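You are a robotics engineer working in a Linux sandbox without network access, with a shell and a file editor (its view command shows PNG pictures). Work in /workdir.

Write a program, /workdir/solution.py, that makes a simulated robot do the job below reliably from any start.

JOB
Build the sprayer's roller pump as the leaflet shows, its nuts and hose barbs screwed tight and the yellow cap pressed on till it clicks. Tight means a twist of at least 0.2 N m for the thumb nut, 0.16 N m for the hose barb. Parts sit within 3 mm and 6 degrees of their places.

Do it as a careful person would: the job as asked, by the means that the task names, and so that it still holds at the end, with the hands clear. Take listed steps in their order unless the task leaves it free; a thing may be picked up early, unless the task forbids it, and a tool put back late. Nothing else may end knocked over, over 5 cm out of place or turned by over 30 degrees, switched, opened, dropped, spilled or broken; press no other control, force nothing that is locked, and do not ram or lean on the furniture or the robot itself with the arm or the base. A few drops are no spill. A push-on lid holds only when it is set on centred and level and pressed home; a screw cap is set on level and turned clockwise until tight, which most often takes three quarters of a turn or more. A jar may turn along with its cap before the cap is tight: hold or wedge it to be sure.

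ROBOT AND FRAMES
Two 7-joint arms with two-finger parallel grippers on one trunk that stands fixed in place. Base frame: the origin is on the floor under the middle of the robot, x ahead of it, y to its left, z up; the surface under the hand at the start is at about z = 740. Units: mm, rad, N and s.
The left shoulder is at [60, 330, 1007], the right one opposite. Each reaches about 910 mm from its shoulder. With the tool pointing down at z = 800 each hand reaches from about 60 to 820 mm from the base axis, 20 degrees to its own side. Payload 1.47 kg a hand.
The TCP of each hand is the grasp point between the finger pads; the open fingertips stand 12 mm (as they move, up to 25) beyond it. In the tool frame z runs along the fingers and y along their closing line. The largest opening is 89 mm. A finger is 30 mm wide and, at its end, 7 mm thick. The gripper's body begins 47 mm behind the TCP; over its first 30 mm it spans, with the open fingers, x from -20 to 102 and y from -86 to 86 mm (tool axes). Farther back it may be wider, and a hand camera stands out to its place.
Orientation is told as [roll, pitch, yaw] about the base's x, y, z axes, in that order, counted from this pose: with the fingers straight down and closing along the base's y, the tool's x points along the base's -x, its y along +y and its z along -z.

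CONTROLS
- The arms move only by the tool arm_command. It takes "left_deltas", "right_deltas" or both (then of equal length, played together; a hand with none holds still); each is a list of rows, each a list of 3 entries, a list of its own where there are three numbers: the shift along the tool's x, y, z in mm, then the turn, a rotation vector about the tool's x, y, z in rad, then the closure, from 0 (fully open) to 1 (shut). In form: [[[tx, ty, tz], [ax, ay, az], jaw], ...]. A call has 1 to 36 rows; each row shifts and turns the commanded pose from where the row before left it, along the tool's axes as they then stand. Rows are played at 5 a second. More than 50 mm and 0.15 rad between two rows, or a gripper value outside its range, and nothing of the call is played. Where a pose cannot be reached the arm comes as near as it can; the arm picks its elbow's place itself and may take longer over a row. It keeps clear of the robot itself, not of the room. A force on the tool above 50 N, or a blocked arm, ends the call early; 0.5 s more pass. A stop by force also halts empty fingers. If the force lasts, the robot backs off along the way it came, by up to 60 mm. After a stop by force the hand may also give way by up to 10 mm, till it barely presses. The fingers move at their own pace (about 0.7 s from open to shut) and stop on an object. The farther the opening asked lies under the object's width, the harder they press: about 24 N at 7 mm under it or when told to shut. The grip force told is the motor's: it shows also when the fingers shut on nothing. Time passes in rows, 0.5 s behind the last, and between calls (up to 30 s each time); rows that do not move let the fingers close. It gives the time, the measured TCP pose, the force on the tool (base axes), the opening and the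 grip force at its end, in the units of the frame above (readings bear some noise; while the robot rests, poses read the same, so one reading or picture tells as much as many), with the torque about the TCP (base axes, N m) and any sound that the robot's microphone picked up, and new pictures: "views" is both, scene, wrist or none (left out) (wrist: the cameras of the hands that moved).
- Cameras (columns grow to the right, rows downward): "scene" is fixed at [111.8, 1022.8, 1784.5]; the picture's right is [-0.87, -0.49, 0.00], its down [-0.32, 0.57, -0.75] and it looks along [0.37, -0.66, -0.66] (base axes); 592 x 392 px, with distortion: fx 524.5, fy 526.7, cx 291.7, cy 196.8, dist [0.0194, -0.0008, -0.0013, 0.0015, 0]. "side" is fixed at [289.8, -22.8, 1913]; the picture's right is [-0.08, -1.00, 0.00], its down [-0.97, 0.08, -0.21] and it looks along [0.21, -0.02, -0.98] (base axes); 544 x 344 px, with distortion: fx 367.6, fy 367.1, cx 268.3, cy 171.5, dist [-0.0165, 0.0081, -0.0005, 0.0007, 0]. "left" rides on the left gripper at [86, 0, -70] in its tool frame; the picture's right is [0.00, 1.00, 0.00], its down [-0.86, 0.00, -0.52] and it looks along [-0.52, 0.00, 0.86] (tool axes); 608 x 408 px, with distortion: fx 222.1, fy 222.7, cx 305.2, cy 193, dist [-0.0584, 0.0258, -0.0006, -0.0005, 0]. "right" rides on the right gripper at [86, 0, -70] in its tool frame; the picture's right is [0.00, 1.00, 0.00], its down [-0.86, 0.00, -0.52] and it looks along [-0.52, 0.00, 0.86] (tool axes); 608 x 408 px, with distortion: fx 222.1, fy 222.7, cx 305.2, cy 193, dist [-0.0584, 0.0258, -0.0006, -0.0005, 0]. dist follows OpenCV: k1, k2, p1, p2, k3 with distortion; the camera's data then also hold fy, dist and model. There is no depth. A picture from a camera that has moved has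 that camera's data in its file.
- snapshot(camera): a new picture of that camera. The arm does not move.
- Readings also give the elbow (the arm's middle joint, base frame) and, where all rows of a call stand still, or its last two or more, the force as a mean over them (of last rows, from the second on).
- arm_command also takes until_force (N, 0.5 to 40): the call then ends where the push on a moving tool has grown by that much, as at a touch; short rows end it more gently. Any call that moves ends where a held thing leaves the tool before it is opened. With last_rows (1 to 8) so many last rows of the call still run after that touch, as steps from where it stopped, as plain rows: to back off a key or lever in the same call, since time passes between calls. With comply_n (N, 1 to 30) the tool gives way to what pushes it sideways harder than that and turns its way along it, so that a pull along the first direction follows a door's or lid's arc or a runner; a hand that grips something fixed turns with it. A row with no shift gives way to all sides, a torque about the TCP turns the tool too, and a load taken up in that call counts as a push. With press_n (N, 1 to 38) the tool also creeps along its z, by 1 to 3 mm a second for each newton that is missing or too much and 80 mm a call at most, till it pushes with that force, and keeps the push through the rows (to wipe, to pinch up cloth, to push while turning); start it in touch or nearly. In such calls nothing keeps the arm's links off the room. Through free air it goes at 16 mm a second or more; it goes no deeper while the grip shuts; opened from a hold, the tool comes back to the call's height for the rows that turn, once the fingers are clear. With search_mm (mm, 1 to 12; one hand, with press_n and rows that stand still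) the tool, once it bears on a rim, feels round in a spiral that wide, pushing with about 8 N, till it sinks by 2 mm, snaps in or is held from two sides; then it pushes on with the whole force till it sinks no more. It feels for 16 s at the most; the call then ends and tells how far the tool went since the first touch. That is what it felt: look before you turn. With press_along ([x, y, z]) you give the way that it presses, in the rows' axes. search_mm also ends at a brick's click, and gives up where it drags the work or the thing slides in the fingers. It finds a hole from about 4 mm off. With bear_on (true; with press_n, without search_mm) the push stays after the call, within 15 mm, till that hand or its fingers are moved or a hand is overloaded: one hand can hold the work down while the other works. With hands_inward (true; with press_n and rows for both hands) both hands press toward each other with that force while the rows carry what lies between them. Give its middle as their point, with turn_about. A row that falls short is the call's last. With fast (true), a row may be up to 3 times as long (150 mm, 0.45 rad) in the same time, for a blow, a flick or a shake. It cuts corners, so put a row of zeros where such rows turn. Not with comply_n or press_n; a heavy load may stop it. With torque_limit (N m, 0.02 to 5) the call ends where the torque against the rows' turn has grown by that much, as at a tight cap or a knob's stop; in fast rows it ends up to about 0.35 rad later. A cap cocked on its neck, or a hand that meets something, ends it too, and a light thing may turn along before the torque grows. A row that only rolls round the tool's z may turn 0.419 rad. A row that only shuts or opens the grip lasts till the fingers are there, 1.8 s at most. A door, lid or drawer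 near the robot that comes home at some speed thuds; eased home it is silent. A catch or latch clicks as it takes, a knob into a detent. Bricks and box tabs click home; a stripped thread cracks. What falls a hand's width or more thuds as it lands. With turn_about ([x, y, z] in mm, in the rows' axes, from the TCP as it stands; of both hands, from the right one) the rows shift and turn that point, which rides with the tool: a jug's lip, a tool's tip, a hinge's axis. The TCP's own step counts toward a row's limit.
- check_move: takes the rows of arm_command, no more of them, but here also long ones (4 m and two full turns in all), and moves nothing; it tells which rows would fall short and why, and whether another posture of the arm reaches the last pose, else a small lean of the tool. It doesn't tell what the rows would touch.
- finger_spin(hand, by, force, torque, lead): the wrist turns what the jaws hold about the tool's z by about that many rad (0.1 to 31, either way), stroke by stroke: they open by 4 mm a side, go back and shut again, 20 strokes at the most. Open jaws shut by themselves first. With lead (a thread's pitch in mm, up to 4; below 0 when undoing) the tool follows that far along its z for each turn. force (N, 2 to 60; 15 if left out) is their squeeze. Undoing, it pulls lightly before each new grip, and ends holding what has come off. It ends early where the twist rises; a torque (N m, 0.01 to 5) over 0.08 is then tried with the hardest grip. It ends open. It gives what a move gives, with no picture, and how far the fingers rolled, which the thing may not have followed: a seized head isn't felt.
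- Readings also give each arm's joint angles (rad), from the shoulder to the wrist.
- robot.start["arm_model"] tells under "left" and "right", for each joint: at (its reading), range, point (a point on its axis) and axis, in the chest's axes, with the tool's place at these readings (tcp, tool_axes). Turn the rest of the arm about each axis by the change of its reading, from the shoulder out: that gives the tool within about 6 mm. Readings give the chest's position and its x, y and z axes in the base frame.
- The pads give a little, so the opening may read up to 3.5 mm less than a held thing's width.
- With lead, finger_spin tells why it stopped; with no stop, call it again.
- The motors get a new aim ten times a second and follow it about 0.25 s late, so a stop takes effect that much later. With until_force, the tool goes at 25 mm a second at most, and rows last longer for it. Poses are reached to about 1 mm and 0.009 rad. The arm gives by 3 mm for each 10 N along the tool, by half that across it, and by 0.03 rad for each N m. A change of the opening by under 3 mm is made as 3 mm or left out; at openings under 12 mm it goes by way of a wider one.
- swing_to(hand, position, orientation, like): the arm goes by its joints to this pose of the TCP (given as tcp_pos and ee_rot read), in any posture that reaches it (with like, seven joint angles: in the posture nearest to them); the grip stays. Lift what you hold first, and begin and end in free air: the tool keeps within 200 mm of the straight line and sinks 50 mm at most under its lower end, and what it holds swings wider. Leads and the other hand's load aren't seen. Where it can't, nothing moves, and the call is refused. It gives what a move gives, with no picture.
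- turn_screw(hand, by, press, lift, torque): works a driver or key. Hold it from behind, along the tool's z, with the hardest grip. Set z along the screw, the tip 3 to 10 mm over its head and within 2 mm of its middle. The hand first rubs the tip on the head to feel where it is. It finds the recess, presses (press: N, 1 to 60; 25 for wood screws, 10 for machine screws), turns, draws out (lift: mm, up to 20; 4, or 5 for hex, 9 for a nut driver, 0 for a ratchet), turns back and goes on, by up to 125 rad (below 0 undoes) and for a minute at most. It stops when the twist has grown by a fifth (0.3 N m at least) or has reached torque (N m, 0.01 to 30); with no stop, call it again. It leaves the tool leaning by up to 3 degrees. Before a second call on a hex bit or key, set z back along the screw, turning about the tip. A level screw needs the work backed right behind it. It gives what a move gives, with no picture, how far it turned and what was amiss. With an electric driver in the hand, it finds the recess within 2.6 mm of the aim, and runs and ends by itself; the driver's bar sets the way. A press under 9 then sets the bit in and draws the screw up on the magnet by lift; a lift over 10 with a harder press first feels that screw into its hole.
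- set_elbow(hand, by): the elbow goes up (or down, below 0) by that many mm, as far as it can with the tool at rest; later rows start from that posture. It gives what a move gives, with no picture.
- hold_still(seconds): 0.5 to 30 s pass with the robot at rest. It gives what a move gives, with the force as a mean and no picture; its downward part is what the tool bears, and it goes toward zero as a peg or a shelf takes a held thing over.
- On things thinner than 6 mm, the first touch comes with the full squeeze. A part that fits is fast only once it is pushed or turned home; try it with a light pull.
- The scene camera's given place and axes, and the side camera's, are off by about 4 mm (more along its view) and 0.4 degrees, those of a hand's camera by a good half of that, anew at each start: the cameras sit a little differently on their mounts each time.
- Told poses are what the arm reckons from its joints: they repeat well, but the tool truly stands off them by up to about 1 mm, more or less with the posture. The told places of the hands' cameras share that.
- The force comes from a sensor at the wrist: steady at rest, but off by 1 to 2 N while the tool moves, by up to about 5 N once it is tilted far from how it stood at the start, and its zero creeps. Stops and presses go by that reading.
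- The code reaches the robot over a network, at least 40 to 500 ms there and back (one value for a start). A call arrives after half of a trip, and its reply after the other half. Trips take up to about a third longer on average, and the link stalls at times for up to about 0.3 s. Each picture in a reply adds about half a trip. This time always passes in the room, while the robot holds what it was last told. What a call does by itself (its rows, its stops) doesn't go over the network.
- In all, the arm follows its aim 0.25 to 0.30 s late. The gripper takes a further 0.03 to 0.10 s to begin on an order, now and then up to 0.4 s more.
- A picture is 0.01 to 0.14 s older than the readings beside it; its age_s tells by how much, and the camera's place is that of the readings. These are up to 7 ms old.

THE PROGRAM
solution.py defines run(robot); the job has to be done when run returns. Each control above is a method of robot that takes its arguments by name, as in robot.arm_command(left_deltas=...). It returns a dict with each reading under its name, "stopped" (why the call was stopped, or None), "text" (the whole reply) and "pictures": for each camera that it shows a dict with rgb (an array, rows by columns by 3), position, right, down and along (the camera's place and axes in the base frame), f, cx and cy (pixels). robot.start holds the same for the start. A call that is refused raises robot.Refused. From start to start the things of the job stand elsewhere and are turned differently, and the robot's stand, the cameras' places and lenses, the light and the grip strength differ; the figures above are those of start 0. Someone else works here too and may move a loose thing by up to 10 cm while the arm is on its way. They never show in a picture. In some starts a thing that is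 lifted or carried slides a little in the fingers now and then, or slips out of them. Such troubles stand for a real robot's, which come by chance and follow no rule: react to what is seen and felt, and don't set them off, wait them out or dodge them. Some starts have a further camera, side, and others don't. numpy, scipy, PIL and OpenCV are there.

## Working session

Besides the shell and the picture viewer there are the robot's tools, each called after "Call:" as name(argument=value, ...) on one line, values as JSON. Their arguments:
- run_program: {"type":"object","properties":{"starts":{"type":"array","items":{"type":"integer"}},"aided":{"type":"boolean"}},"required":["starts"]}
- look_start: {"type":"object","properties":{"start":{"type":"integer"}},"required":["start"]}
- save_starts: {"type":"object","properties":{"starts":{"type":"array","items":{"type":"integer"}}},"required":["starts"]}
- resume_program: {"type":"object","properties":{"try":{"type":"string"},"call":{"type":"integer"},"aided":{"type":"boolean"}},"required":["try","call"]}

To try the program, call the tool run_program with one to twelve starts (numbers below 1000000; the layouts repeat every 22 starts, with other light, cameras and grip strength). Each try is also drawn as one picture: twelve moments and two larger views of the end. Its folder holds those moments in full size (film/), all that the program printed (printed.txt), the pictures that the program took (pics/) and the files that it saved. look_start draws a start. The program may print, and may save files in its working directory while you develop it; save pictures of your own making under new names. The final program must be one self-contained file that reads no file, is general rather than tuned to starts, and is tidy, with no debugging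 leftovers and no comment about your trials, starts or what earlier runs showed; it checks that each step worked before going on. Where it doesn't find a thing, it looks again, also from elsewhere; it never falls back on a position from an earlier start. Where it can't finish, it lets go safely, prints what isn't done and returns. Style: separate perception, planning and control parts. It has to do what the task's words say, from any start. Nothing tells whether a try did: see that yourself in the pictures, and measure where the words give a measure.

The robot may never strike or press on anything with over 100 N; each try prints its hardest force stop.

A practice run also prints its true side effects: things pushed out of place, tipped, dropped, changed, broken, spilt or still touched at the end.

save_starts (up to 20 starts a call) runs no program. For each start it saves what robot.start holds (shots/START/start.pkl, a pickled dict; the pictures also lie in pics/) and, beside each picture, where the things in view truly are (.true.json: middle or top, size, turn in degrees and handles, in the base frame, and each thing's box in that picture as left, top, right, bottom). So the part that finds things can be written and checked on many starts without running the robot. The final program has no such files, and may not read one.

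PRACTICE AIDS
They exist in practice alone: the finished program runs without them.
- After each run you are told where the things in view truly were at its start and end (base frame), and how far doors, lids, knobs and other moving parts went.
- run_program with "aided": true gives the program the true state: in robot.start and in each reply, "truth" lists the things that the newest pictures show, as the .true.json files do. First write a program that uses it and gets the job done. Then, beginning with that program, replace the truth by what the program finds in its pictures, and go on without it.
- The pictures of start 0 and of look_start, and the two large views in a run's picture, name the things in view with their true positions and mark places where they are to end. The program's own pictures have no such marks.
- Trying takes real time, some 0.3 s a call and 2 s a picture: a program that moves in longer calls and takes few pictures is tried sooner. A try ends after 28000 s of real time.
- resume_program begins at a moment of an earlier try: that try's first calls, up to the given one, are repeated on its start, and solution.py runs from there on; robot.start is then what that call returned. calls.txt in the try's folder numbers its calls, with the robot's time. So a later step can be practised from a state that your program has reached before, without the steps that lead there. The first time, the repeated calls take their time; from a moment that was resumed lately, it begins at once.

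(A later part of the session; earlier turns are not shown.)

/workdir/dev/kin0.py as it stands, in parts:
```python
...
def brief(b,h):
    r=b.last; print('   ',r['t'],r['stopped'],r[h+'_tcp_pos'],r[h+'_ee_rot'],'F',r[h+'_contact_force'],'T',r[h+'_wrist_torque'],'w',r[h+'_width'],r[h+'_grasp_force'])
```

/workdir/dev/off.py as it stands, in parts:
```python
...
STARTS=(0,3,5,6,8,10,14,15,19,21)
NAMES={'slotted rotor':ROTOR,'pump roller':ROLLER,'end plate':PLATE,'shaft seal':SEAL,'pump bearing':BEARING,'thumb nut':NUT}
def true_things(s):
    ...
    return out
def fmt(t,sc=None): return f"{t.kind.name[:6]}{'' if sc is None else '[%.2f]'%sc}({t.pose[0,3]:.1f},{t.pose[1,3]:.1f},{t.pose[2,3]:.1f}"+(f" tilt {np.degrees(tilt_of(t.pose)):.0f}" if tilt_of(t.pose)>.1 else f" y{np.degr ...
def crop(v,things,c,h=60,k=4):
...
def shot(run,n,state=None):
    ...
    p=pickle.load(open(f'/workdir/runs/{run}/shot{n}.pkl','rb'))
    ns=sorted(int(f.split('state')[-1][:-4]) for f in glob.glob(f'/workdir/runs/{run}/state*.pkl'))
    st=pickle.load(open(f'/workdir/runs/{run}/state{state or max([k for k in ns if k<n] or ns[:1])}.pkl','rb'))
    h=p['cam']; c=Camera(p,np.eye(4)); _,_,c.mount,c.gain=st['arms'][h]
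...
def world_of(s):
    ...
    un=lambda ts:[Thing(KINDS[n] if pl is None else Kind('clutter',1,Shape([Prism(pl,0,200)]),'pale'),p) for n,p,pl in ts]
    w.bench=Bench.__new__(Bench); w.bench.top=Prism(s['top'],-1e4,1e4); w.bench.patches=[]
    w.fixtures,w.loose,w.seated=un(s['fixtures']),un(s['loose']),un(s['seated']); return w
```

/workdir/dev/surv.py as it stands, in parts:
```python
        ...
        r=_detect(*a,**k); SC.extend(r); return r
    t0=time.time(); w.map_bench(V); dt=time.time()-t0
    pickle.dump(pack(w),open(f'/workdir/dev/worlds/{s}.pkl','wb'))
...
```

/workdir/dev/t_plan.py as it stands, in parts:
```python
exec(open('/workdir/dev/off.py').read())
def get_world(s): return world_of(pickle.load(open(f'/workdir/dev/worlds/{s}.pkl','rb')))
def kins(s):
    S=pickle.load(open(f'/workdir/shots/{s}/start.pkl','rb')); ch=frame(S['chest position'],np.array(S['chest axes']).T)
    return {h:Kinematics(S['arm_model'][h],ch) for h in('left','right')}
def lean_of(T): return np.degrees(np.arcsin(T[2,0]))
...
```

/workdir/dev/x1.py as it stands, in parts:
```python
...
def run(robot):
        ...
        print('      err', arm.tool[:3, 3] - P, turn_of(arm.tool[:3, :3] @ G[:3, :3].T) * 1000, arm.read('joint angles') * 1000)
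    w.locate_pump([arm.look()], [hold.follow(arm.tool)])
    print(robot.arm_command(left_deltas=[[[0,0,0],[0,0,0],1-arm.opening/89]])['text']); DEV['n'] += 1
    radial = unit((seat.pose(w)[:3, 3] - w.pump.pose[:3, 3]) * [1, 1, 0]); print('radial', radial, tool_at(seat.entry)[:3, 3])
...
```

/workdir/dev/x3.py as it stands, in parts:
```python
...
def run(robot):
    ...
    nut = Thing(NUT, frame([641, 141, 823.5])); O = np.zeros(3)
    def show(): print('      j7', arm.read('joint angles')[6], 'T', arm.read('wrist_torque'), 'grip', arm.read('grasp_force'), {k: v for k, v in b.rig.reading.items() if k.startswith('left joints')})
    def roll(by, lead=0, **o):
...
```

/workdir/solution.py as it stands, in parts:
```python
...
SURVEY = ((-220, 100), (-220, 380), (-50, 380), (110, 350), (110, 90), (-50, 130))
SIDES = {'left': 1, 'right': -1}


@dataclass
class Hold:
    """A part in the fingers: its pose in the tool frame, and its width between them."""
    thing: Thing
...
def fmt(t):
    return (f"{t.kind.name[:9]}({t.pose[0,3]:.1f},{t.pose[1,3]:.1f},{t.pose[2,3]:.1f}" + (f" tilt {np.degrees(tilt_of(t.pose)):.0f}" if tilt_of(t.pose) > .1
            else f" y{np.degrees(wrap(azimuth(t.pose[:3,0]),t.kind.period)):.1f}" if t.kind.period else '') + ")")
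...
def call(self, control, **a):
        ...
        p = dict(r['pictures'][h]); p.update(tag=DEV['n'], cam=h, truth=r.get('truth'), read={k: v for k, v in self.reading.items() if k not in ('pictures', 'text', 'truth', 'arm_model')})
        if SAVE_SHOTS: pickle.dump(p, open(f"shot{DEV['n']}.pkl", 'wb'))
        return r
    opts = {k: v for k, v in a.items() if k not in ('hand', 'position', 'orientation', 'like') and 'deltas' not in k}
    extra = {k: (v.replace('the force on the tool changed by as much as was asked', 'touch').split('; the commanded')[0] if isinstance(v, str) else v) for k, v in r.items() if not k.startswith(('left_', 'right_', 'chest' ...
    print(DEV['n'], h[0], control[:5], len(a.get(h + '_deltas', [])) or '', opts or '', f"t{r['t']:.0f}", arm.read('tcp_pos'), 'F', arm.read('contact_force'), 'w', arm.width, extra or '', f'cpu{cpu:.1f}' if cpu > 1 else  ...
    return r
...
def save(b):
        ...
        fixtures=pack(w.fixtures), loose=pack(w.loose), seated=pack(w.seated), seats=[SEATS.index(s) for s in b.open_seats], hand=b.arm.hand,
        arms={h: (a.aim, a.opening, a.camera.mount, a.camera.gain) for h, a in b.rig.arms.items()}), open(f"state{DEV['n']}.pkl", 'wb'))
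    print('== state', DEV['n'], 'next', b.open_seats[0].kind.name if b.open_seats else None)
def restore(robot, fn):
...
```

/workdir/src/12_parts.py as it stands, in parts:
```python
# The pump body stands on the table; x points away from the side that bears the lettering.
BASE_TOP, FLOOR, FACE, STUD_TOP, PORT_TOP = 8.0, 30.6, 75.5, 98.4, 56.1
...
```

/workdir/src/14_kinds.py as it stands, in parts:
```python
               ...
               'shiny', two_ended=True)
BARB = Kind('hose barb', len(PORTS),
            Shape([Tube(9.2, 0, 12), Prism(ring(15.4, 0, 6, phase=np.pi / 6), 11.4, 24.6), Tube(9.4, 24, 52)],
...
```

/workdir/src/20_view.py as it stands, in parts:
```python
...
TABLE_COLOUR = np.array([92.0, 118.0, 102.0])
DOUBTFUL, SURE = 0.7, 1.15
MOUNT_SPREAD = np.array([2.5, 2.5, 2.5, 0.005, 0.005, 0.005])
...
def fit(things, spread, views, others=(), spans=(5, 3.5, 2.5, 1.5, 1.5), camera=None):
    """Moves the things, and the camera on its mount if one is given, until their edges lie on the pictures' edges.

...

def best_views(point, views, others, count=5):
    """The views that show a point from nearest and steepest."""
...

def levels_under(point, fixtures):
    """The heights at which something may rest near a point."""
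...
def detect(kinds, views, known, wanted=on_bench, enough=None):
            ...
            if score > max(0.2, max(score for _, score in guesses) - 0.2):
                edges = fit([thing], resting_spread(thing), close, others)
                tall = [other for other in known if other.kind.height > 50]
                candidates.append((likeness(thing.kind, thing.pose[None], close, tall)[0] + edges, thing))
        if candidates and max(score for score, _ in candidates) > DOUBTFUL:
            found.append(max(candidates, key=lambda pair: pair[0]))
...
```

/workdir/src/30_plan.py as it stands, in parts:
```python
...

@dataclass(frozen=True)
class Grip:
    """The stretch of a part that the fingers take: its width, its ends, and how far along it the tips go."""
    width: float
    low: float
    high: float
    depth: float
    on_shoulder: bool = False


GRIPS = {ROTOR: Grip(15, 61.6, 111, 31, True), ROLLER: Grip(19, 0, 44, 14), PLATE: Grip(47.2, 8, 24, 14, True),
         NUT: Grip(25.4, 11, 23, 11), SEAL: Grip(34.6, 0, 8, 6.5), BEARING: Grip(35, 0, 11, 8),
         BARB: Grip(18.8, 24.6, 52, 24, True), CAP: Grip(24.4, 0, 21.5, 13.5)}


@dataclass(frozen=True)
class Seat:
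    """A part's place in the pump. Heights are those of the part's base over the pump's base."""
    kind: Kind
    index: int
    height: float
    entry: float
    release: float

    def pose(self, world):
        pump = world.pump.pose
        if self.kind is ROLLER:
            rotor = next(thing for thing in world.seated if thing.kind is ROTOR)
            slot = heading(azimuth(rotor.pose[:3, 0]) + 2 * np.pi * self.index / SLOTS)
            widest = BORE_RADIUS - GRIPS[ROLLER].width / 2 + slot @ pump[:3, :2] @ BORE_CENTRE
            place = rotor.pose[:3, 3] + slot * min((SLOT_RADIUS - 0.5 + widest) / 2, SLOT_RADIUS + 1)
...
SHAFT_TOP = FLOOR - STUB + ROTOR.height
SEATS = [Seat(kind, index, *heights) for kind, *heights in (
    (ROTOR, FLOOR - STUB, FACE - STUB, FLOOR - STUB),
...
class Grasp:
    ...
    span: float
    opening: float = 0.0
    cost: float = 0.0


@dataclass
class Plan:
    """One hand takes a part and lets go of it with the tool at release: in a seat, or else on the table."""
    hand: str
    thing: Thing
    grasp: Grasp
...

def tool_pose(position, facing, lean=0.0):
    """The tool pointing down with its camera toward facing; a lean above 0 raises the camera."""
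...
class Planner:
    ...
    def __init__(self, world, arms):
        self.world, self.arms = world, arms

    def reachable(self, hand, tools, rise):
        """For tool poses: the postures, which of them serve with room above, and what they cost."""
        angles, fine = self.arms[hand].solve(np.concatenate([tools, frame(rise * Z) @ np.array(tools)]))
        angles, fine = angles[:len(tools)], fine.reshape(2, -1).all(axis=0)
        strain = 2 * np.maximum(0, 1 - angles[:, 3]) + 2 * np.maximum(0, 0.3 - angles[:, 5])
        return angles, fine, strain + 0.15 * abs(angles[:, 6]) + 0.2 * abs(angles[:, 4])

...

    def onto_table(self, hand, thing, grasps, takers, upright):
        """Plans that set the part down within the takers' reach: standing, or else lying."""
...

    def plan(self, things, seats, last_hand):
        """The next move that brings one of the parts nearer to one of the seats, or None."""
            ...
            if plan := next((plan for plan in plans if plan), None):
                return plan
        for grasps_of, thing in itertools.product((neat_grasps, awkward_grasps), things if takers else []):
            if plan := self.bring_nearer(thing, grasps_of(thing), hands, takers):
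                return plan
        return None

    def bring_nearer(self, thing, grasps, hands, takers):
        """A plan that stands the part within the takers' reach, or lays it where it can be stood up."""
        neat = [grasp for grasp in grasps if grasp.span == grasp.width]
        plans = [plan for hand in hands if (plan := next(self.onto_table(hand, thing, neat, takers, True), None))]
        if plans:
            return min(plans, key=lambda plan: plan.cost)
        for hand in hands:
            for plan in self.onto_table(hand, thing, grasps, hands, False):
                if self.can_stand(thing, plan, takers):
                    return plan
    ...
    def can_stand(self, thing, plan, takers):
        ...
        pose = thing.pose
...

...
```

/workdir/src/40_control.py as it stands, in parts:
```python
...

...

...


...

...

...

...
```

View /workdir/runs/015_start14/film.png

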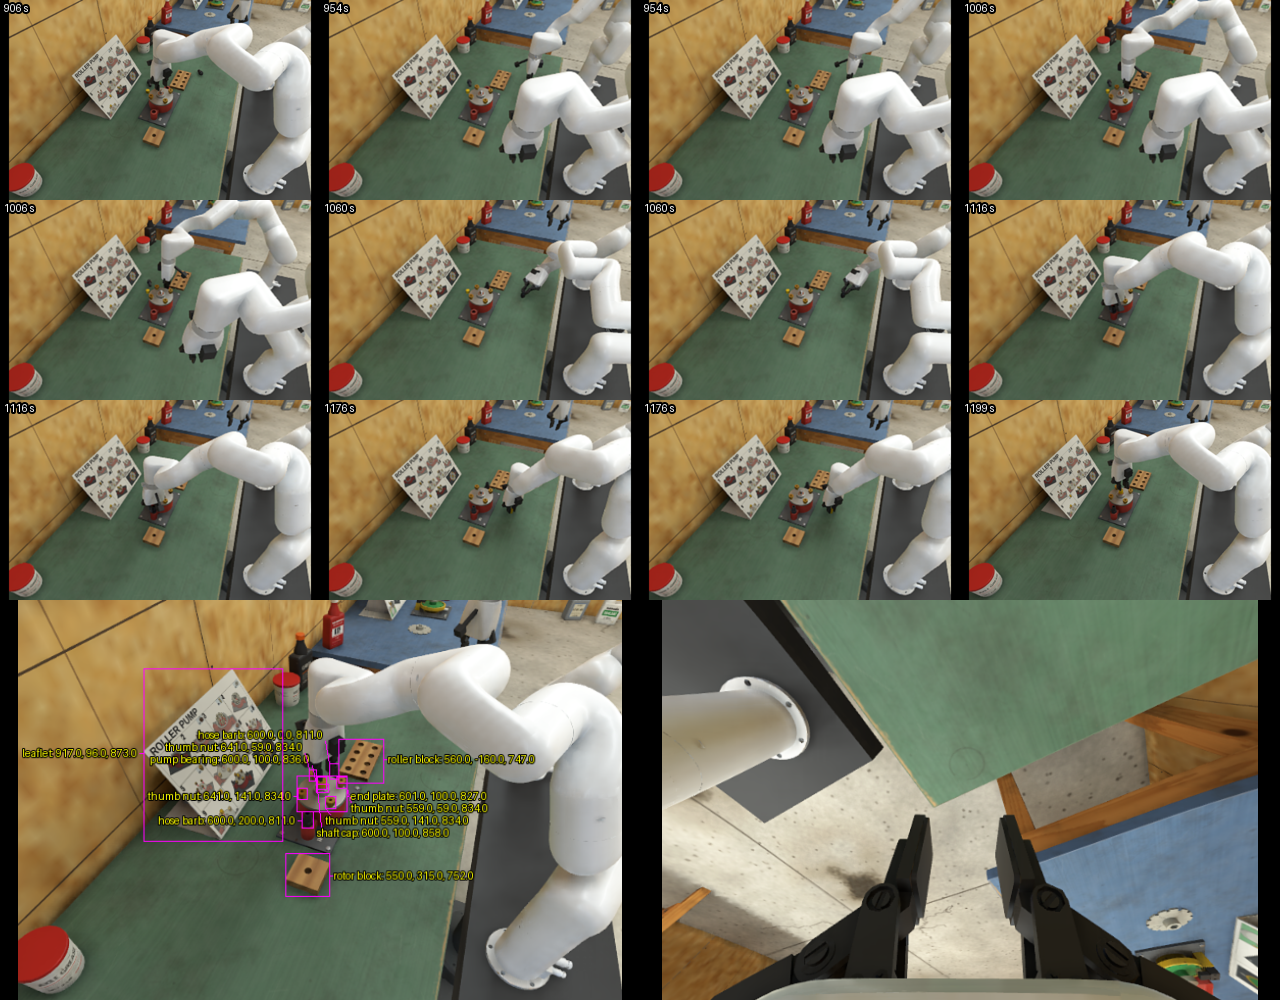

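```bash
cd /workdir; python - <<'EOF'
p='src/30_plan.py'; s=open(p).read()
a=s.index('@dataclass(frozen=True)\nclass Seat'); b=s.index('    def pose(self, world):')
s=s[:a]+'''@dataclass(frozen=True)
class Thread:
    """How far a part advances in one turn, and the twist (N m) that makes it tight."""
    lead: float
    tight: float


THREADS = {NUT: Thread(1.25, 0.2), BARB: Thread(2.0, 0.16)}


@dataclass(frozen=True)
class Seat:
    """A part's place in the pump, with heights over the pump's base.

    The part's base is at height when seated, at entry when it begins to go in, and at release when the fingers have
    brought it in as far as a push can. rim is the height of what surrounds a part that sinks in.
    """
    kind: Kind
    index: int
    height: float
    entry: float
    release: float
    rim: float = 0.0

    @property
    def top(self):
        """Where fingertips come to rest on the seated part or its rim."""
        return max(self.height + self.kind.height, self.rim)

'''+s[b:]
a=s.index('SEATS = [Seat'); b=s.index('@dataclass\nclass Grasp')
s=s[:a]+'''POCKET, POCKET_RIM = FACE + POCKET_FLOOR, FACE + BOSS_TOP

# The leaflet's steps, in its order.
SEATS = [Seat(kind, index, *heights) for kind, *heights in (
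    (ROTOR, FLOOR - STUB, FACE - STUB, FLOOR - STUB),
    (ROLLER, FLOOR, FACE, FLOOR + GRIPS[ROLLER].depth + 2.5, FACE),
    (PLATE, FACE, SHAFT_TOP, FACE),
    (NUT, FACE + PLATE_THICKNESS, STUD_TOP, STUD_TOP - 7),
    (SEAL, POCKET, SHAFT_TOP, POCKET_RIM, POCKET_RIM),
    (BEARING, POCKET + SEAL.height, SHAFT_TOP, POCKET_RIM - 2, POCKET_RIM),
    (BARB, PORT_TOP - THREAD_LENGTH, PORT_TOP, PORT_TOP - 5.5),
    (CAP, SHAFT_TOP - 16, SHAFT_TOP, SHAFT_TOP - 15)) for index in range(kind.count)]


'''+s[b:]
s=s.replace('''    cost: float
    seat: Seat = None
''','''    cost: float
    seat: Seat = None

    @property
    def goal(self):
        """The part's pose when it is let go."""
        return self.release @ inverse(self.grasp.tool) @ self.thing.pose
''')
s=s.replace('''        self.world, self.arms = world, arms

''','''        self.world, self.arms = world, arms
        self.shunned = []

    def shun(self, plan):
        """Makes other plans preferred to one that has failed."""
        self.shunned += [(plan.hand, plan.grasp.tool), (plan.hand, plan.release)]

''')
s=s.replace('''        angles, fine = self.arms[hand].solve(np.concatenate([tools, frame(rise * Z) @ np.array(tools)]))
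''','''        tools = np.array(tools)
        angles, fine = self.arms[hand].solve(np.concatenate([tools, frame(rise * Z) @ tools]))
''')
s=s.replace('''        return angles, fine, strain + 0.15''','''        for tried in (tool for other, tool in self.shunned if other == hand):
            strain += 1.5 * ((norm(tools[:, :3, 3] - tried[:3, 3]) < 25) & (tools[:, :3, 0] @ tried[:3, 0] > 0.9))
        return angles, fine, strain + 0.15''')
a=s.index('    def onto_table('); b=s.index('    def plan(self')
s=s[:a]+'''    def table_releases(self, hand, thing, grasp, takers, upright):
        """Plans that set a grasped part down within the takers' reach: standing, or else lying, each turned anew."""
        spots, costs = self.free_spots(thing, takers)
        near = np.flatnonzero(norm((spots - self.arms[hand].shoulder)[:, :2]) < 680)[:30:3]
        rotation = set_down(thing, grasp, upright)
        if rotation is None or not len(near):
            return
        base = -rotation @ thing.kind.shape.middle * [1, 1, 0] - (thing.kind.shape.corners @ rotation[2]).min() * Z
        goals = [frame(spots[k], turn(Z * yaw)) @ frame(base, rotation) for k in near for yaw in FACINGS]
        extra = np.repeat(costs[near], len(FACINGS))
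        for _ in range(1 if upright else 12):
            best = self.best_release(hand, thing, grasp, goals, extra, 6, 60)
            if not best:
                break
            yield Plan(hand, thing, grasp, best[2], grasp.cost + best[0] + 3)
            extra[best[1] % len(FACINGS)::len(FACINGS)] += 5

    def onto_table(self, hand, thing, grasps, takers, upright):
        """Plans that take a part with one of the grasps and set it down within the takers' reach."""
        grasps = [grasp for grasp in grasps if set_down(thing, grasp, upright) is not None]
        for grasp in itertools.islice(self.free_grasps(hand, thing, grasps), 6):
            yield from self.table_releases(hand, thing, grasp, takers, upright)

    def put_away(self, hand, thing, grasp):
        """A plan that sets a held part down anywhere, or None."""
        plans = (self.table_releases(hand, thing, grasp, [hand], upright) for upright in (True, False))
        return next(itertools.chain.from_iterable(plans), None)

'''+s[b:]
s=s.replace('''                return plan
        return None

    def bring_nearer''','''                return plan
        for thing in things if takers else []:
            if plan := self.clear_around(thing, hands):
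                return plan
        return None

    def clear_around(self, thing, hands):
        """A plan that takes the nearest loose neighbour away from a part."""
        gaps = {other: other.distance(thing.middle) for other in self.world.loose if other is not thing}
        for other in sorted((other for other in gaps if gaps[other] < 90), key=gaps.get):
            if plan := self.bring_nearer(other, neat_grasps(other) + awkward_grasps(other), hands, hands):
                return plan
        return None

    def bring_nearer''')
s=s.replace('''        pose = thing.pose
        thing.pose = plan.release @ inverse(plan.grasp.tool) @ pose
''','''        pose, thing.pose = thing.pose, plan.goal
''')
s=s.replace('''    def way(self, hand''','''    def lookout(self, hand, thing, preferred=None):
        """A tool pose from which the hand's camera has the clearest view of a thing; the preferred one if it serves."""
        arm, others = self.arms[hand], self.world.besides(thing)
        points = apply(thing.pose, thing.kind.spots[0][1])
        bearing = azimuth(thing.middle - arm.shoulder)
        choices = [] if preferred is None else [preferred]
        choices += [tool_pose(thing.middle + height * Z, bearing + facing)
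                    for height in (110, 160) for facing in sorted(wrap(FACINGS[::2]), key=abs)]
        best = -np.inf, None
        for tool in map(arm.within_reach, choices):
            eye = apply(tool, CAMERA_IN_TOOL)
            hidden = np.any([other.hides(points, eye) for other in others], axis=0).mean()
            merit = 1 - hidden + min(0.0, room(tool, 50, [thing, *others]))
            if merit > 0.8:
                return tool
            best = max(best, (merit, tool), key=lambda pair: pair[0])
        return best[1]

    def way(self, hand''')
s=s.replace("np.array([0, 85, 120, 155, 200])","np.array([65, 90, 120, 155, 200])")
open(p,'w').write(s)

p='src/20_view.py'; s=open(p).read()
s=s.replace("DOUBTFUL, SURE = 0.7, 1.15","DOUBTFUL, LIKELY, SURE = 0.7, 0.98, 1.15")
s=s.replace('''                edges = fit([thing], resting_spread(thing), close, others)
                tall = [other for other in known if other.kind.height > 50]
                candidates.append((likeness(thing.kind, thing.pose[None], close, tall)[0] + edges, thing))
''','''                candidates.append((examine(thing, close, others), thing))
''')
s=s.replace('''def best_views(''','''def examine(thing, views, others, place=6.0):
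    """Fits a resting thing to the views. Returns a score of how well its edges and colours are borne out."""
    edges = fit([thing], resting_spread(thing, place), views, others)
    tall = [other for other in others if other.kind.height > 50]
    return edges + likeness(thing.kind, thing.pose[None], views, tall)[0]


def best_views(''')
open(p,'w').write(s)
EOF
cat > src/25_world.py <<'EOF'


class World:
    """What is known of the bench: the pump, the parts in it, the loose parts, and the things to keep clear of."""

    def __init__(self, pump):
        self.pump, self.bench = pump, None
        self.fixtures, self.seated, self.loose, self.doubtful = [], [], [], []

    @property
    def things(self):
        return [self.pump, *self.seated, *self.fixtures, *self.loose]

    def besides(self, *things):
        return [other for other in self.things if other not in things]

    def lacking(self, kind):
        return kind.count - sum(thing.kind is kind for thing in self.things)

    def open_ground(self, point):
        return self.bench.holds(point) and all(fixture.distance(point) > 3 for fixture in self.fixtures
                                               if not fixture.kind.levels)

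    def add_found(self, kinds, views, into):
        """Looks for things of some kinds in the views and adds as many as are lacking."""
        for _, group in itertools.groupby(kinds, key=lambda kind: kind.colour if kind is not PLATE else None):
            group = [kind for kind in group if self.lacking(kind)]
            if group:
                for score, thing in detect(group, views, self.things, self.open_ground, sum(map(self.lacking, group))):
                    (into if score > LIKELY and self.lacking(thing.kind) else self.doubtful).append(thing)

    def map_bench(self, views):
        """Finds everything on the bench that is not yet in the pump."""
        self.bench = Bench(views)
        self.fixtures, self.loose, self.doubtful = self.bench.leaflet(), [], []
        self.add_found((ROLLER_RACK, ROTOR_BLOCK), views, self.fixtures)
        self.add_found(PARTS, views, self.loose)
        self.fixtures += self.bench.clutter(self.things)

    def confirm(self, thing, views):
        """Fits a loose part to close views. If it is not in its place, it is forgotten and sought anew in them."""
        if examine(thing, views, self.besides(thing), 3.0) > LIKELY:
            return True
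        self.loose.remove(thing)
        self.add_found([thing.kind], views, self.loose)
        return False

    def shows_top(self, thing, radius, views):
        """Whether a circle on top of a thing shows in the thing's colour."""
        points = apply(thing.pose, ring(radius, thing.kind.height, 24))
        return colour_share(thing.kind.colour, points[None], views, self.besides(thing)).mean() > 0.7

    def locate_pump(self, views, others=()):
        """Fits the pump and the parts in it to the views, as one piece but for the rotor's turn and a little play."""
        things = [self.pump] + [thing for thing in self.seated if thing.kind in (ROTOR, PLATE)]
        spread = np.kron(np.ones((len(things),) * 2), np.diag([2.0, 2.0, 1.5, 0, 0, 0]) ** 2)
        play = {PUMP: (0.01, 0.002), ROTOR: (0.15, 0.1), PLATE: (0.3, 0.01)}
        spread += block_diag(*[np.diag([shift, shift, 0.05, 0.001, 0.001, spin]) ** 2
                               for shift, spin in (play[thing.kind] for thing in things)])
        before = self.pump.pose
        borne_out = fit(things, spread, views, [*self.besides(*things), *others], spans=(3, 2.5, 1.5, 1.5))
        for thing in self.seated:
            if thing not in things:
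                thing.pose = self.pump.pose @ inverse(before) @ thing.pose
        return borne_out
EOF
python - <<'EOF'
p='/workdir/src/40_control.py'; s=open(p).read()
s=s.replace("self.robot, self.reading = robot, robot.start\n","self.robot, self.reading, self.sounds = robot, robot.start, []\n")
s=s.replace("        self.reading = {**self.reading, **reply}\n","        self.reading = {**self.reading, **reply}\n        self.sounds += [reply['heard']] if reply.get('heard') else []\n")
a=s.index("    def rise(self"); b=s.index("    def swing(self")
s=s[:a]+'''    def rise(self, height, step=15.0):
        """Goes straight up by that much, or as far as the arm reaches."""
        goals = [shifted(self.tool, part * Z) for part in np.linspace(height, min(height, 10), 9)]
        fine = self.kinematics.solve(goals)[1]
        self.move(goals[int(fine.argmax()) if fine.any() else -1], step)

'''+s[b:]
s=s.replace('''    def open_to(self''','''    def wiggle(self, force):
        """Turns a little to and fro while pressing on."""
        spins = [share * 0.015 * self.aim[:3, 2] for share in [1] * 4 + [-1] * 8 + [1] * 4]
        return self.play([(np.zeros(3), spin) for spin in spins], press_n=force, comply_n=1.5)

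    def open_to(self''')
s=s.replace('''    def view(self, reply):''','''    @property
    def tip_height(self):
        return self.tool[2, 3] - fingertip(self.width)

    def view(self, reply):''')
open(p,'w').write(s)
EOF
cat > src/45_hands.py <<'EOF'


@dataclass
class Hold:
    """A part in the fingers: its pose in the tool frame, and its width between them."""
    thing: Thing
    in_tool: np.ndarray
    width: float

    def follow(self, tool):
        self.thing.pose = tool @ self.in_tool
        return self.thing

    def tool_for(self, pose):
        return pose @ inverse(self.in_tool)

    def seen(self, view, others, across, along, pitch):
        """The part as the view shows it, given how far it may have slid and tipped; and the share of edges borne out."""
        thing, axes = Thing(self.thing.kind, view.tool @ self.in_tool), block_diag(*[view.tool[:3, :3]] * 2)
        spread = axes @ np.diag([across, 0.3, along, 0.005, pitch, 0.03]) ** 2 @ axes.T
        return thing, fit([thing], spread, [view], others)


class Hands:
    """Moves the arms about the bench, one at work and the other parked, and takes and leaves parts."""

    def __init__(self, rig, world, planner):
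        self.rig, self.world, self.planner = rig, world, planner
        self.arm, self.hold = rig.arms['left'], None

    def park(self):
        side = SIDES[self.arm.hand]
        self.travel(tool_pose([330, side * 480, 1020], np.pi + side * (np.pi / 2 + 0.5)))

    def use(self, hand):
        if self.arm.hand != hand:
            self.park()
            self.arm = self.rig.arms[hand]
        return self.arm

    def travel(self, goal):
        """Takes the tool to a pose, or as near as it reaches, over everything in between."""
        arm = self.arm
        goal = arm.kinematics.within_reach(goal)
        load = apply(self.hold.in_tool, self.hold.thing.kind.shape.corners) if self.hold else None
        first, *poses = self.planner.way(arm.hand, arm.tool, arm.read('joint angles'), goal, arm.width, load)
        if norm(first[:3, 3] - arm.tool[:3, 3]) > 1:
            arm.move(first)
        for pose in poses:
            arm.swing(pose)
        if norm(goal[:3, 3] - arm.tool[:3, 3]) > 2:
            arm.move(goal)
        self.check_grip()

    def check_grip(self):
        if self.hold and not self.arm.holds(self.hold.width):
            raise Setback(f'the {self.hold.thing.kind.name} has left the fingers')

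    def check_hold(self, view):
        """Corrects the held part's place in the fingers from a view; it must not have slid."""
        hold = self.hold
        self.check_grip()
        thing, _ = hold.seen(view, self.world.things, 1.0, 0.2, 0.005)
        hold.in_tool = inverse(view.tool) @ thing.pose

    def pick(self, plan):
        arm, thing, grasp = self.use(plan.hand), plan.thing, plan.grasp
        from_middle, hover = grasp.tool[:3, 3] - thing.middle, shifted(grasp.tool, 60 * Z)
        self.travel(self.planner.lookout(arm.hand, thing, hover))
        arm.open_to(grasp.opening)
        facing = thing.axis
        if not self.world.confirm(thing, [arm.look()]):
            raise Setback(f'the {thing.kind.name} is not where it was')
        swivel = turn_onto(facing, thing.axis) if abs(facing[2]) < 0.95 else np.eye(3)
        goal = frame(thing.middle + swivel @ from_middle, swivel @ grasp.tool[:3, :3])
        if norm(offset(arm.tool, hover)[1]) > 0.1 or arm.tool[2, 3] > hover[2, 3] + 10:
            self.travel(shifted(goal, 60 * Z))
        tips = apply(goal, gripper_skin(round(grasp.opening))[0])[:, 2].min()
        arm.move(shifted(goal, (thing.corners[:, 2].max() + 8 - tips) * Z))
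        if arm.feel(goal, step=5) > 2:
            self.world.loose.remove(thing)
            raise Setback(f'the fingers touched something by the {thing.kind.name}')
        arm.grip(grasp.width)
        self.world.loose.remove(thing)
        if not grasp.width - 4.5 < arm.width < grasp.span + 2:
            arm.open_to(grasp.opening)
            raise Setback(f'the fingers missed the {thing.kind.name}')
        closing = arm.tool[:3, 1]
        centred = shifted(thing.pose, closing * (closing @ (arm.tool[:3, 3] - thing.middle)))
        self.hold = Hold(thing, inverse(arm.tool) @ centred, grasp.width if grasp.neat else arm.width + 1)
        arm.rise(30, 10)
        self.check_grip()

    def set_down(self, release):
        """Sets the held part on the table, with the tool at release or where the part touches before."""
        arm, hold = self.arm, self.hold
        goal = release @ hold.in_tool
        self.travel(shifted(release, 25 * Z))
        arm.feel(shifted(release, -3 * Z), 3, 2.5)
        self.check_grip()
        self.let_go(6)
        hold.thing.pose = shifted(goal, (TABLE - apply(goal, hold.thing.kind.shape.corners)[:, 2].min()) * Z)
        self.world.loose.append(hold.thing)
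        arm.rise(50)

    def let_go(self, gap):
        self.arm.open_to(self.hold.width + 2 * gap)
        self.hold = None

    def withdraw(self):
        """After a setback: goes up out of whatever the tool is in, and sets down what it still holds."""
        arm = self.arm
        if self.hold and not arm.holds(self.hold.width):
            self.let_go(3.5)
        if arm.tip_height < TABLE + SHAFT_TOP:
            arm.rise(55, 8)
        if self.hold:
            width = self.hold.width
            plan = self.planner.put_away(arm.hand, self.hold.follow(arm.tool), Grasp(arm.tool, width, width))
            if not plan:
                raise Setback(f'there is no room to set the {self.hold.thing.kind.name} down')
            self.planner.shun(plan)
            self.set_down(plan.release)
EOF
cat > src/50_job.py <<'EOF'


# ======================================================================================================================
# The job
# ======================================================================================================================

SURVEY = ((-220, 100), (-220, 380), (-50, 380), (110, 350), (110, 90), (-50, 130))
SURVEY_TURNS = (0.0, 0.7, -0.7)
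PUSH = 8.0
MOVES_PER_PART = 16
SEARCHES = 4


def find_pump(rig):
    """Finds the pump body in the first pictures, or else from other places high over the bench."""
    views = [arm.view(rig.robot.start) for arm in rig.arms.values()]
    lookouts = itertools.product((0.0, 0.8, -0.8), rig.arms.values())
    while not (found := [thing for score, thing in detect([PUMP], views, []) if score > DOUBTFUL]):
        facing, arm = next(lookouts, (None, None))
        if not arm:
            raise Setback('the pump body is not to be found')
        arm.swing(tool_pose([450, SIDES[arm.hand] * 250, 1080], facing, 0.5))
        views.append(arm.look())
    return found[0]


class Builder:
    """Builds the pump seat by seat, and looks and plans anew after each move."""

    def __init__(self, rig, pump):
        self.rig, self.world = rig, World(pump)
        self.planner = Planner(self.world, {hand: arm.kinematics for hand, arm in rig.arms.items()})
        self.hands = Hands(rig, self.world, self.planner)
        self.open_seats = list(SEATS)
        self.surveys, self.parts_known = 0, 0

    def look_round(self, arm):
        """Views of the arm's half of the bench, from other sides each time, and then close views of the pump."""
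        pump, views = self.world.pump, []
        facing = SURVEY_TURNS[self.surveys % len(SURVEY_TURNS)] * SIDES[arm.hand]
        bearing = azimuth(pump.middle - arm.kinematics.shoulder)
        poses = [tool_pose(pump.pose[:3, 3] + [x, SIDES[arm.hand] * y, 220], facing, 0.4) for x, y in SURVEY]
        poses += [tool_pose(pump.pose[:3, 3] + 160 * Z, bearing + (quarter + 2.5) * np.pi / 2) for quarter in range(4)]
        for pose in poses:
            self.hands.travel(pose)
            if arm.opening < WIDEST:
                arm.open_to(WIDEST)
            views.append(arm.look())
        if not self.surveys:
            pump.pose[2, 3] = TABLE
            spans = (7, 5, 4, 3, 2, 1.5, 1.5)
            fit([pump], resting_spread(pump, height=0.05), views[len(SURVEY):], spans=spans, camera=arm.camera)
            for view in views:
                view.remount()
        return views

    def survey(self):
        """Maps the bench anew. Where parts are lacking, it takes a closer look at what might be one of them."""
        world, hands = self.world, self.hands
        order = sorted(self.rig.arms, key=lambda hand: hand != hands.arm.hand, reverse=not self.surveys)
        views = [view for hand in order for view in self.look_round(hands.use(hand))]
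        world.map_bench(views)
        self.surveys += 1
        kind = self.open_seats[0].kind
        for thing in [thing for thing in world.doubtful if thing.kind is kind][:3]:
            if world.lacking(kind):
                arm = hands.use(min(order, key=lambda hand: norm(thing.middle - self.planner.arms[hand].shoulder)))
                hands.travel(self.planner.lookout(arm.hand, thing))
                views.append(arm.look())
                world.add_found([kind], views, world.loose)
        for seat in [seat for seat in self.open_seats if seat.kind is kind and seat.rim]:
            if world.lacking(kind) and self.shows_in_seat(seat, views):
                self.mark_seated(seat, seat.pose(world))
        self.parts_known = len(world.seated + world.loose)

    def shows_in_seat(self, seat, views):
        thing = Thing(seat.kind, seat.pose(self.world))
        close = best_views(apply(thing.pose, seat.kind.height * Z), views, self.world.things, 3) or views
        return self.world.shows_top(thing, 0.36 * GRIPS[seat.kind].width, close)

    def mark_seated(self, seat, pose):
        self.world.seated.append(Thing(seat.kind, pose))
        self.open_seats.remove(seat)

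    def advance(self):
        """Makes one move toward filling the next seats."""
        world, kind = self.world, self.open_seats[0].kind
        things = [thing for thing in world.loose if thing.kind is kind]
        if not things or len(world.seated + world.loose) < self.parts_known:
            self.survey()
            return
        plan = self.planner.plan(things, [seat for seat in self.open_seats if seat.kind is kind], self.hands.arm.hand)
        if not plan:
            self.survey()
            raise Setback(f'there is no way to fetch the {kind.name}')
        spin = azimuth(plan.goal[:3, 0]) - azimuth(world.pump.pose[:3, 0])
        try:
            self.hands.pick(plan)
            if plan.seat:
                self.insert(plan.seat, spin)
            else:
                self.hands.set_down(plan.release)
        except Setback:
            self.planner.shun(plan)
            raise

    def insert(self, seat, spin):
        """Brings the held part into its seat, turned by spin against the pump, and makes it fast."""
        hands, world = self.hands, self.world
        arm, hold = hands.arm, hands.hold

        def tool_at(height):
            return hold.tool_for(shifted(turned(seat.pose(world), Z * spin), (height - seat.height) * Z))

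        def short():
            return arm.tool[2, 3] - tool_at(seat.release)[2, 3]

        hands.travel(tool_at(seat.entry + 45))
        for height in (8, 3):
            view = arm.look()
            hands.check_hold(view)
            if world.locate_pump([view], [hold.follow(arm.tool)]) < 0.25:
                raise Setback('the pump does not show where it should')
            arm.move(tool_at(seat.entry + height))
        arm.press(short(), PUSH)
        for coax in (arm.feel_round, arm.wiggle):
            if short() > 2.5:
                coax(PUSH)
                arm.press(short(), PUSH)
        hands.check_grip()
        if short() > 2.5:
            raise Setback(f'the {seat.kind.name} does not go in')
        if seat.kind in THREADS:
            self.screw_in(seat, tool_at(seat.height)[2, 3])
        hands.let_go(3.5)
        self.press_home(seat, turned(seat.pose(world), Z * spin))

    def screw_in(self, seat, bottom):
        """Turns the held part stroke by stroke until it is tight; the tool is at the bottom height by then."""
        arm, thread = self.hands.arm, THREADS[seat.kind]
        place = np.append(seat.pose(self.world)[:2, 3], arm.tool[2, 3])
        strokes = int((place[2] - bottom + 3) * 2 * np.pi / thread.lead / WRIST_END / 1.8) + 4
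        for stroke in range(strokes):
            room_before = arm.wrist_room(1)
            step = 0.41 if place[2] - bottom > 2 + thread.lead else 0.16
            stopped = arm.roll(room_before, step, thread.lead * (stroke > 0), torque_limit=0.1)['stopped']
            place[2] = max(bottom, place[2] - (room_before - arm.wrist_room(1)) * thread.lead / (2 * np.pi))
            zero = self.grip_anew(place, 1)
            if stopped and self.tighten(thread, zero):
                if place[2] - bottom < 3.5:
                    return
                break
        for _ in range(stroke + 2):
            self.grip_anew(place, -1)
            arm.roll(-arm.wrist_room(-1), lead=thread.lead)
            place[2] = arm.tool[2, 3]
        raise Setback(f'the {seat.kind.name} does not screw in as it should')

    def grip_anew(self, place, way):
        """Lets go, winds the wrist back for a stroke one way, and grips again. Returns the twist read when open."""
        arm, width = self.hands.arm, self.hands.hold.width
        arm.open_to(width + 7)
        arm.move(frame(place, turn_onto(arm.aim[:3, 2], -Z) @ arm.aim[:3, :3]))
        arm.roll(-way * arm.wrist_room(-way))
        zero = arm.twist
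        arm.grip(width)
        self.hands.check_grip()
        return zero

    def tighten(self, thread, zero):
        """Turns on in small steps until the twist is well over what is asked. Returns whether it got tight."""
        arm, most = self.hands.arm, 0.0
        for _ in range(14):
            arm.roll(0.06)
            most = max(most, arm.twist - zero)
            if most > thread.tight + 0.05:
                break
        return most > thread.tight + 0.01

    def press_home(self, seat, pose):
        """Checks a part that was let go in its seat: by sight if it sinks in, and by pressing on its top."""
        arm, world = self.hands.arm, self.world
        arm.rise(world.pump.pose[2, 3] + seat.top + 30 - arm.tip_height)
        view = arm.look()
        if seat.rim and not self.shows_in_seat(seat, [view]):
            raise Setback(f'the {seat.kind.name} does not show in its seat')
        arm.open_to(19 if seat.kind in (PLATE, SEAL, BEARING) else 0)
        above = np.append(pose[:2, 3], world.pump.pose[2, 3] + seat.top + fingertip(arm.width) + 10)
        arm.move(frame(above, turn_onto(arm.aim[:3, 2], -Z) @ arm.aim[:3, :3]))
        arm.press(12, PUSH)
        excess = arm.tip_height - world.pump.pose[2, 3] - seat.top
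        clicked = seat.kind is not CAP or (excess > -3 and self.press_till_click())
        arm.rise(30)
        if excess < -3:
            raise Setback(f'the {seat.kind.name} is not in its seat')
        if excess > 2.5 or not clicked:
            world.loose.append(Thing(seat.kind, shifted(pose, excess * Z)))
            raise Setback(f'the {seat.kind.name} is not home')
        self.mark_seated(seat, pose)
        if seat.kind in (ROTOR, PLATE):
            world.locate_pump([view])

    def press_till_click(self):
        """Presses ever harder on what the fingers bear on, and eases off. Returns whether it clicked."""
        arm = self.hands.arm

        def clicked():
            return any(word in sound for sound in self.rig.sounds for word in ('snap', 'click'))

        for force in (18, 28, 38):
            if not clicked():
                arm.press(0, force)
        for _ in range(3):
            if not clicked():
                arm.head_for(shifted(arm.aim, -2.5 * Z), 2.5)
        arm.press(0, 2)
        return clicked()

    def build(self):
        """Works on until every seat is filled, or until many moves in a row have filled none."""
        moves, left = 0, len(self.open_seats)
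        while self.open_seats and moves < MOVES_PER_PART:
            self.rig.sounds.clear()
            try:
                self.advance()
            except Setback as setback:
                print(f'Setback: {setback}.')
                self.recover()
            moves, left = (moves + 1 if left == len(self.open_seats) else 0), len(self.open_seats)

    def recover(self):
        for _ in range(4):
            try:
                self.hands.withdraw()
                return
            except Setback as setback:
                print(f'Setback: {setback}.')
        raise Setback('the hand cannot be got clear')


def run(robot):
    rig, open_seats = Rig(robot), SEATS
    try:
        builder = Builder(rig, find_pump(rig))
        open_seats = builder.open_seats
        builder.build()
        builder.hands.park()
    except Setback as setback:
        print(f'Stopped: {setback}.')
    if open_seats:
        print('Not done:', ', '.join(f'{seat.kind.name} {seat.index + 1}' for seat in open_seats))
    else:
        print('The pump is built.')
EOF
python - <<'EOF'
p='/workdir/src/40_control.py'; s=open(p).read()
s=s.replace("WIDEST = 89.0\n","SIDES = {'left': 1, 'right': -1}\nWIDEST = 89.0\n").replace("for hand in ('left', 'right')}","for hand in SIDES}")
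open(p,'w').write(s)
p='/workdir/src/30_plan.py'; s=open(p).read()
s=s.replace('''    opening: float = 0.0
    cost: float = 0.0
''','''    opening: float = 0.0
    cost: float = 0.0

    @property
    def neat(self):
        return self.span == self.width
''').replace("if grasp.span == grasp.width]","if grasp.neat]")
open(p,'w').write(s)
EOF
cat > dev/hook.py <<'EOF'

import pickle, time, traceback, os, builtins
_LOG = open('log.txt', 'w', buffering=1)
def print(*a, **k):
    builtins.print(*a, file=_LOG)
    if k.get('loud') or str(a[0]).startswith(('Setback', 'Stopped', 'Not done', 'The pump')): builtins.print(DEV['n'], *a)
np.set_printoptions(precision=2, suppress=True, linewidth=200)
KINDS = {k.name: k for k in PARTS + (PUMP, ROLLER_RACK, ROTOR_BLOCK, TENT)}
NAMES = {'slotted rotor': ROTOR, 'pump roller': ROLLER, 'end plate': PLATE, 'shaft seal': SEAL, 'pump bearing': BEARING, 'thumb nut': NUT, 'hose barb': BARB, 'shaft cap': CAP}
DEV = dict(n=0, truth=[], cpu=time.process_time(), b=None)
def fmt(t):
    return (f"{t.kind.name[:9]}({t.pose[0,3]:.1f},{t.pose[1,3]:.1f},{t.pose[2,3]:.1f}" + (f" tilt {np.degrees(tilt_of(t.pose)):.0f}" if tilt_of(t.pose) > .1
            else f" y{np.degrees(wrap(azimuth(t.pose[:3,0]),t.kind.period)):.1f}" if t.kind.period else '') + ")")
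def true_of(thing):
    c = [t for t in DEV['truth'] if NAMES.get(t['name']) is thing.kind]
    return min(c, key=lambda t: norm(thing.middle - t['centre']), default=None)
def note(tag, thing, *more):
    t = true_of(thing)
    print('   #', tag, fmt(thing), *[f'{m:.2f}' if isinstance(m, float) else m for m in more],
          *(['err', thing.middle - t['centre'], 'tilt', t['tilt'], 'yaw', t['yaw']] if t else []))
def pack(ts): return [(t.kind.name, t.pose, t.kind.shape.solids[0].plan if t.kind.name == 'clutter' else None) for t in ts]
def state(b):
    w = b.world; h = b.hands.hold
    return dict(n=DEV['n'], start={k: v for k, v in b.rig.reading.items() if k not in ('pictures', 'truth')}, pump=w.pump.pose, top=w.bench.top.plan if w.bench else None,
        fixtures=pack(w.fixtures), loose=pack(w.loose), seated=pack(w.seated), seats=[SEATS.index(s) for s in b.open_seats], hand=b.hands.arm.hand,
        surveys=b.surveys, known=b.parts_known, hold=h and (h.thing.kind.name, h.in_tool, h.width), shunned=b.planner.shunned,
        arms={h: (a.aim, a.opening, a.camera.mount, a.camera.gain) for h, a in b.rig.arms.items()})
_call = Rig.call
def call(self, control, **a):
    DEV['n'] += 1; cpu = time.process_time() - DEV['cpu']
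    try: r = _call(self, control, **a)
    except Setback as e: print(DEV['n'], 'REFUSED', e, a); raise
    if 'truth' in r and r.get('pictures'): DEV['truth'] = r['truth']
    h = a.get('hand') or a.get('camera') or ('left' if 'left_deltas' in a else 'right'); arm = self.arms[h]
    if control == 'snapshot':
        p = dict(r['pictures'][h]); p.update(tag=DEV['n'], cam=h, truth=r.get('truth'), read={k: v for k, v in self.reading.items() if k not in ('pictures', 'text', 'truth', 'arm_model')})
        p['st'] = DEV['b'] and state(DEV['b']); p['png'] = cv2.imencode('.png', p.pop('rgb'))[1]
        pickle.dump(p, open(f"shot{DEV['n']}.pkl", 'wb'))
    else:
        opts = {k: v for k, v in a.items() if k not in ('hand', 'position', 'orientation', 'like') and 'deltas' not in k}
        extra = {k: (v.replace('the force on the tool changed by as much as was asked', 'touch').split('; the commanded')[0] if isinstance(v, str) else v) for k, v in r.items() if not k.startswith(('left_', 'right_', 'chest', 'left joints', 'right joints', 'stopped in')) and k not in ('text', 't', 'pictures', 'truth') and v}
        print(DEV['n'], h[0], control[:5], len(a.get(h + '_deltas', [])) or '', opts or '', f"t{r['t']:.0f}", arm.read('tcp_pos'), 'F', arm.read('contact_force'), 'w', arm.width, 'g', arm.read('grasp_force'), 'tw %.2f' % arm.twist, extra or '', f'cpu{cpu:.1f}' if cpu > 1 else '')
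    DEV['cpu'] = time.process_time()
    return r
Rig.call = call
def wrap_(cls, name, after):
    f = getattr(cls, name)
    def g(self, *a, **k):
        r = f(self, *a, **k); after(self, r, *a, **k); return r
    setattr(cls, name, g)
_advance = Builder.advance
def advance(b):
    DEV['b'] = b; pickle.dump(state(b), open(f"state{DEV['n']}.pkl", 'wb')); print('== state', DEV['n'], 'next', b.open_seats[0].kind.name, len(b.open_seats))
    if b.open_seats[0].kind.name == UNTIL or DEV.setdefault('moves', 0) >= MOVES: raise KeyboardInterrupt
    DEV['moves'] += 1
    _advance(b)
Builder.advance = advance
wrap_(World, 'map_bench', lambda w, r, v: print('   # map', [fmt(t) for t in w.things], 'lack', {k.name: w.lacking(k) for k in PARTS if w.lacking(k)}))
wrap_(World, 'locate_pump', lambda w, r, *a: note('pump', w.pump, r, *[fmt(t) for t in w.seated if t.kind in (ROTOR, PLATE)]))
wrap_(Planner, 'plan', lambda P, r, *a: r and print('   # plan', r.hand, fmt(r.thing), 'lean %.0f face %.0f open %.0f/%.0f cost %.1f' % (np.degrees(np.arcsin(r.grasp.tool[2, 0])), np.degrees(azimuth(r.grasp.tool[:3, 0])), r.grasp.opening, r.grasp.width, r.cost), '->', r.seat.index if r.seat else r.release[:3, 3]))
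def confirm(w, thing, views, _f=World.confirm):
    t = Thing(thing.kind, thing.pose); sc = examine(t, views, w.besides(thing), 3.0); note('A', t, float(sc), 'moved', t.middle - thing.middle)
    return _f(w, thing, views)
World.confirm = confirm
def shows_top(w, thing, radius, views, _f=World.shows_top):
    pts = apply(thing.pose, ring(radius, thing.kind.height, 24)); note('top', thing, float(colour_share(thing.kind.colour, pts[None], views, w.besides(thing)).mean()))
    return _f(w, thing, radius, views)
World.shows_top = shows_top
def check_hold(H, view, _f=Hands.check_hold):
    th = Thing(H.hold.thing.kind, view.tool @ H.hold.in_tool); R = view.tool[:3, :3]; t = true_of(th); out = []
    for pr in ((1, .2, .005), (3, 5, .1)):
        s, e = H.hold.seen(view, H.world.things, *pr); out += ['|', (s.middle - th.middle) @ R, np.degrees(turn_of(s.pose[:3, :3] @ th.pose[:3, :3].T) @ R).round(1), '%.2f' % e]
    print('   # held', DEV['n'], th.kind.name[:5], *out, *(['true', (t['centre'] - th.middle) @ R, 'tilt', t['tilt']] if t else []))
    return _f(H, view)
Hands.check_hold = check_hold
def _touch(arm, r, distance, force):
    b = DEV['b']
    if not b.hands.hold: print('   # touch', b.open_seats[0].kind.name, '%.1f' % (arm.tip_height - b.world.pump.pose[2, 3] - b.open_seats[0].top))
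wrap_(Arm, 'press', _touch)
def restore(robot, fn):
    s = pickle.load(open(fn, 'rb')); DEV['n'] = s['n']
    for k, v in s['start'].items(): robot.start.setdefault(k, v)
    robot.start['pictures'] = {h: dict(position=Z, right=X, down=Y, along=Z) for h in ('left', 'right')}
    b = Builder(Rig(robot), Thing(PUMP, s['pump'])); w = b.world
    un = lambda ts: [Thing(KINDS[n] if pl is None else Kind('clutter', 1, Shape([Prism(pl, 0, 200)]), 'pale'), p) for n, p, pl in ts]
    w.bench = Bench.__new__(Bench); w.bench.top = Prism(s['top'], -1e4, 1e4)
    w.fixtures, w.loose, w.seated = un(s['fixtures']), un(s['loose']), un(s['seated'])
    b.open_seats = [SEATS[i] for i in s['seats']]; b.hands.arm = b.rig.arms[s['hand']]; b.surveys = s.get('surveys', 1); b.parts_known = s.get('known', 0); b.planner.shunned = s.get('shunned', [])
    for h, a in b.rig.arms.items(): a.aim, a.opening, a.camera.mount, a.camera.gain = s['arms'][h]
    return b
EOF
cat > dev/run1.py <<'EOF'
_run = run
def run(robot):
    try:
        if not RESUME: return _run(robot)
        b = restore(robot, RESUME); b.build(); b.hands.park(); print('The pump: seats left', len(b.open_seats))
    except KeyboardInterrupt: pass
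    except Exception: print(traceback.format_exc(), loud=True)
EOF
python - <<'EOF'
p='/workdir/dev/off.py'; s=open(p).read()
s=s.replace("""    ns=sorted(int(f.split""","""    if 'png' in p: p['rgb']=cv2.imdecode(p['png'],1)
    ns=sorted(int(f.split""")
s=s.replace("    st=pickle.load(open(f'/workdir/runs/{run}/state{state or","    st=p.get('st') or pickle.load(open(f'/workdir/runs/{run}/state{state or")
s=s.replace("w.bench.top=Prism(s['top'],-1e4,1e4)","w.bench.top=s['top'] is not None and Prism(s['top'],-1e4,1e4)")
open(p,'w').write(s)
EOF
df -h /workdir | tail -1; du -sh runs; dev/mk.sh - 200 x; python dev/t_plan.py "[0,11]"
```

```text
/dev/vda        252G  2.5G   79G   3% /
938M	runs
2034 solution.py
0 10s(1) 26 roll>12(6.0) rolr>-25(7.1) thur>24(6.5) hosr>15(6.4) hosl>-34(6.9) hosl>(10.7) hosr>-34(9.9)
11 14s(3) 28 rolr>24(7.2) rolr>12(5.5) rolr>12(6.0) thur>12(5.4) beal>33(7.0) hosr>(5.2) hosr>-34(7.0) hosl>(8.5) hosl>-30(6.6)
```

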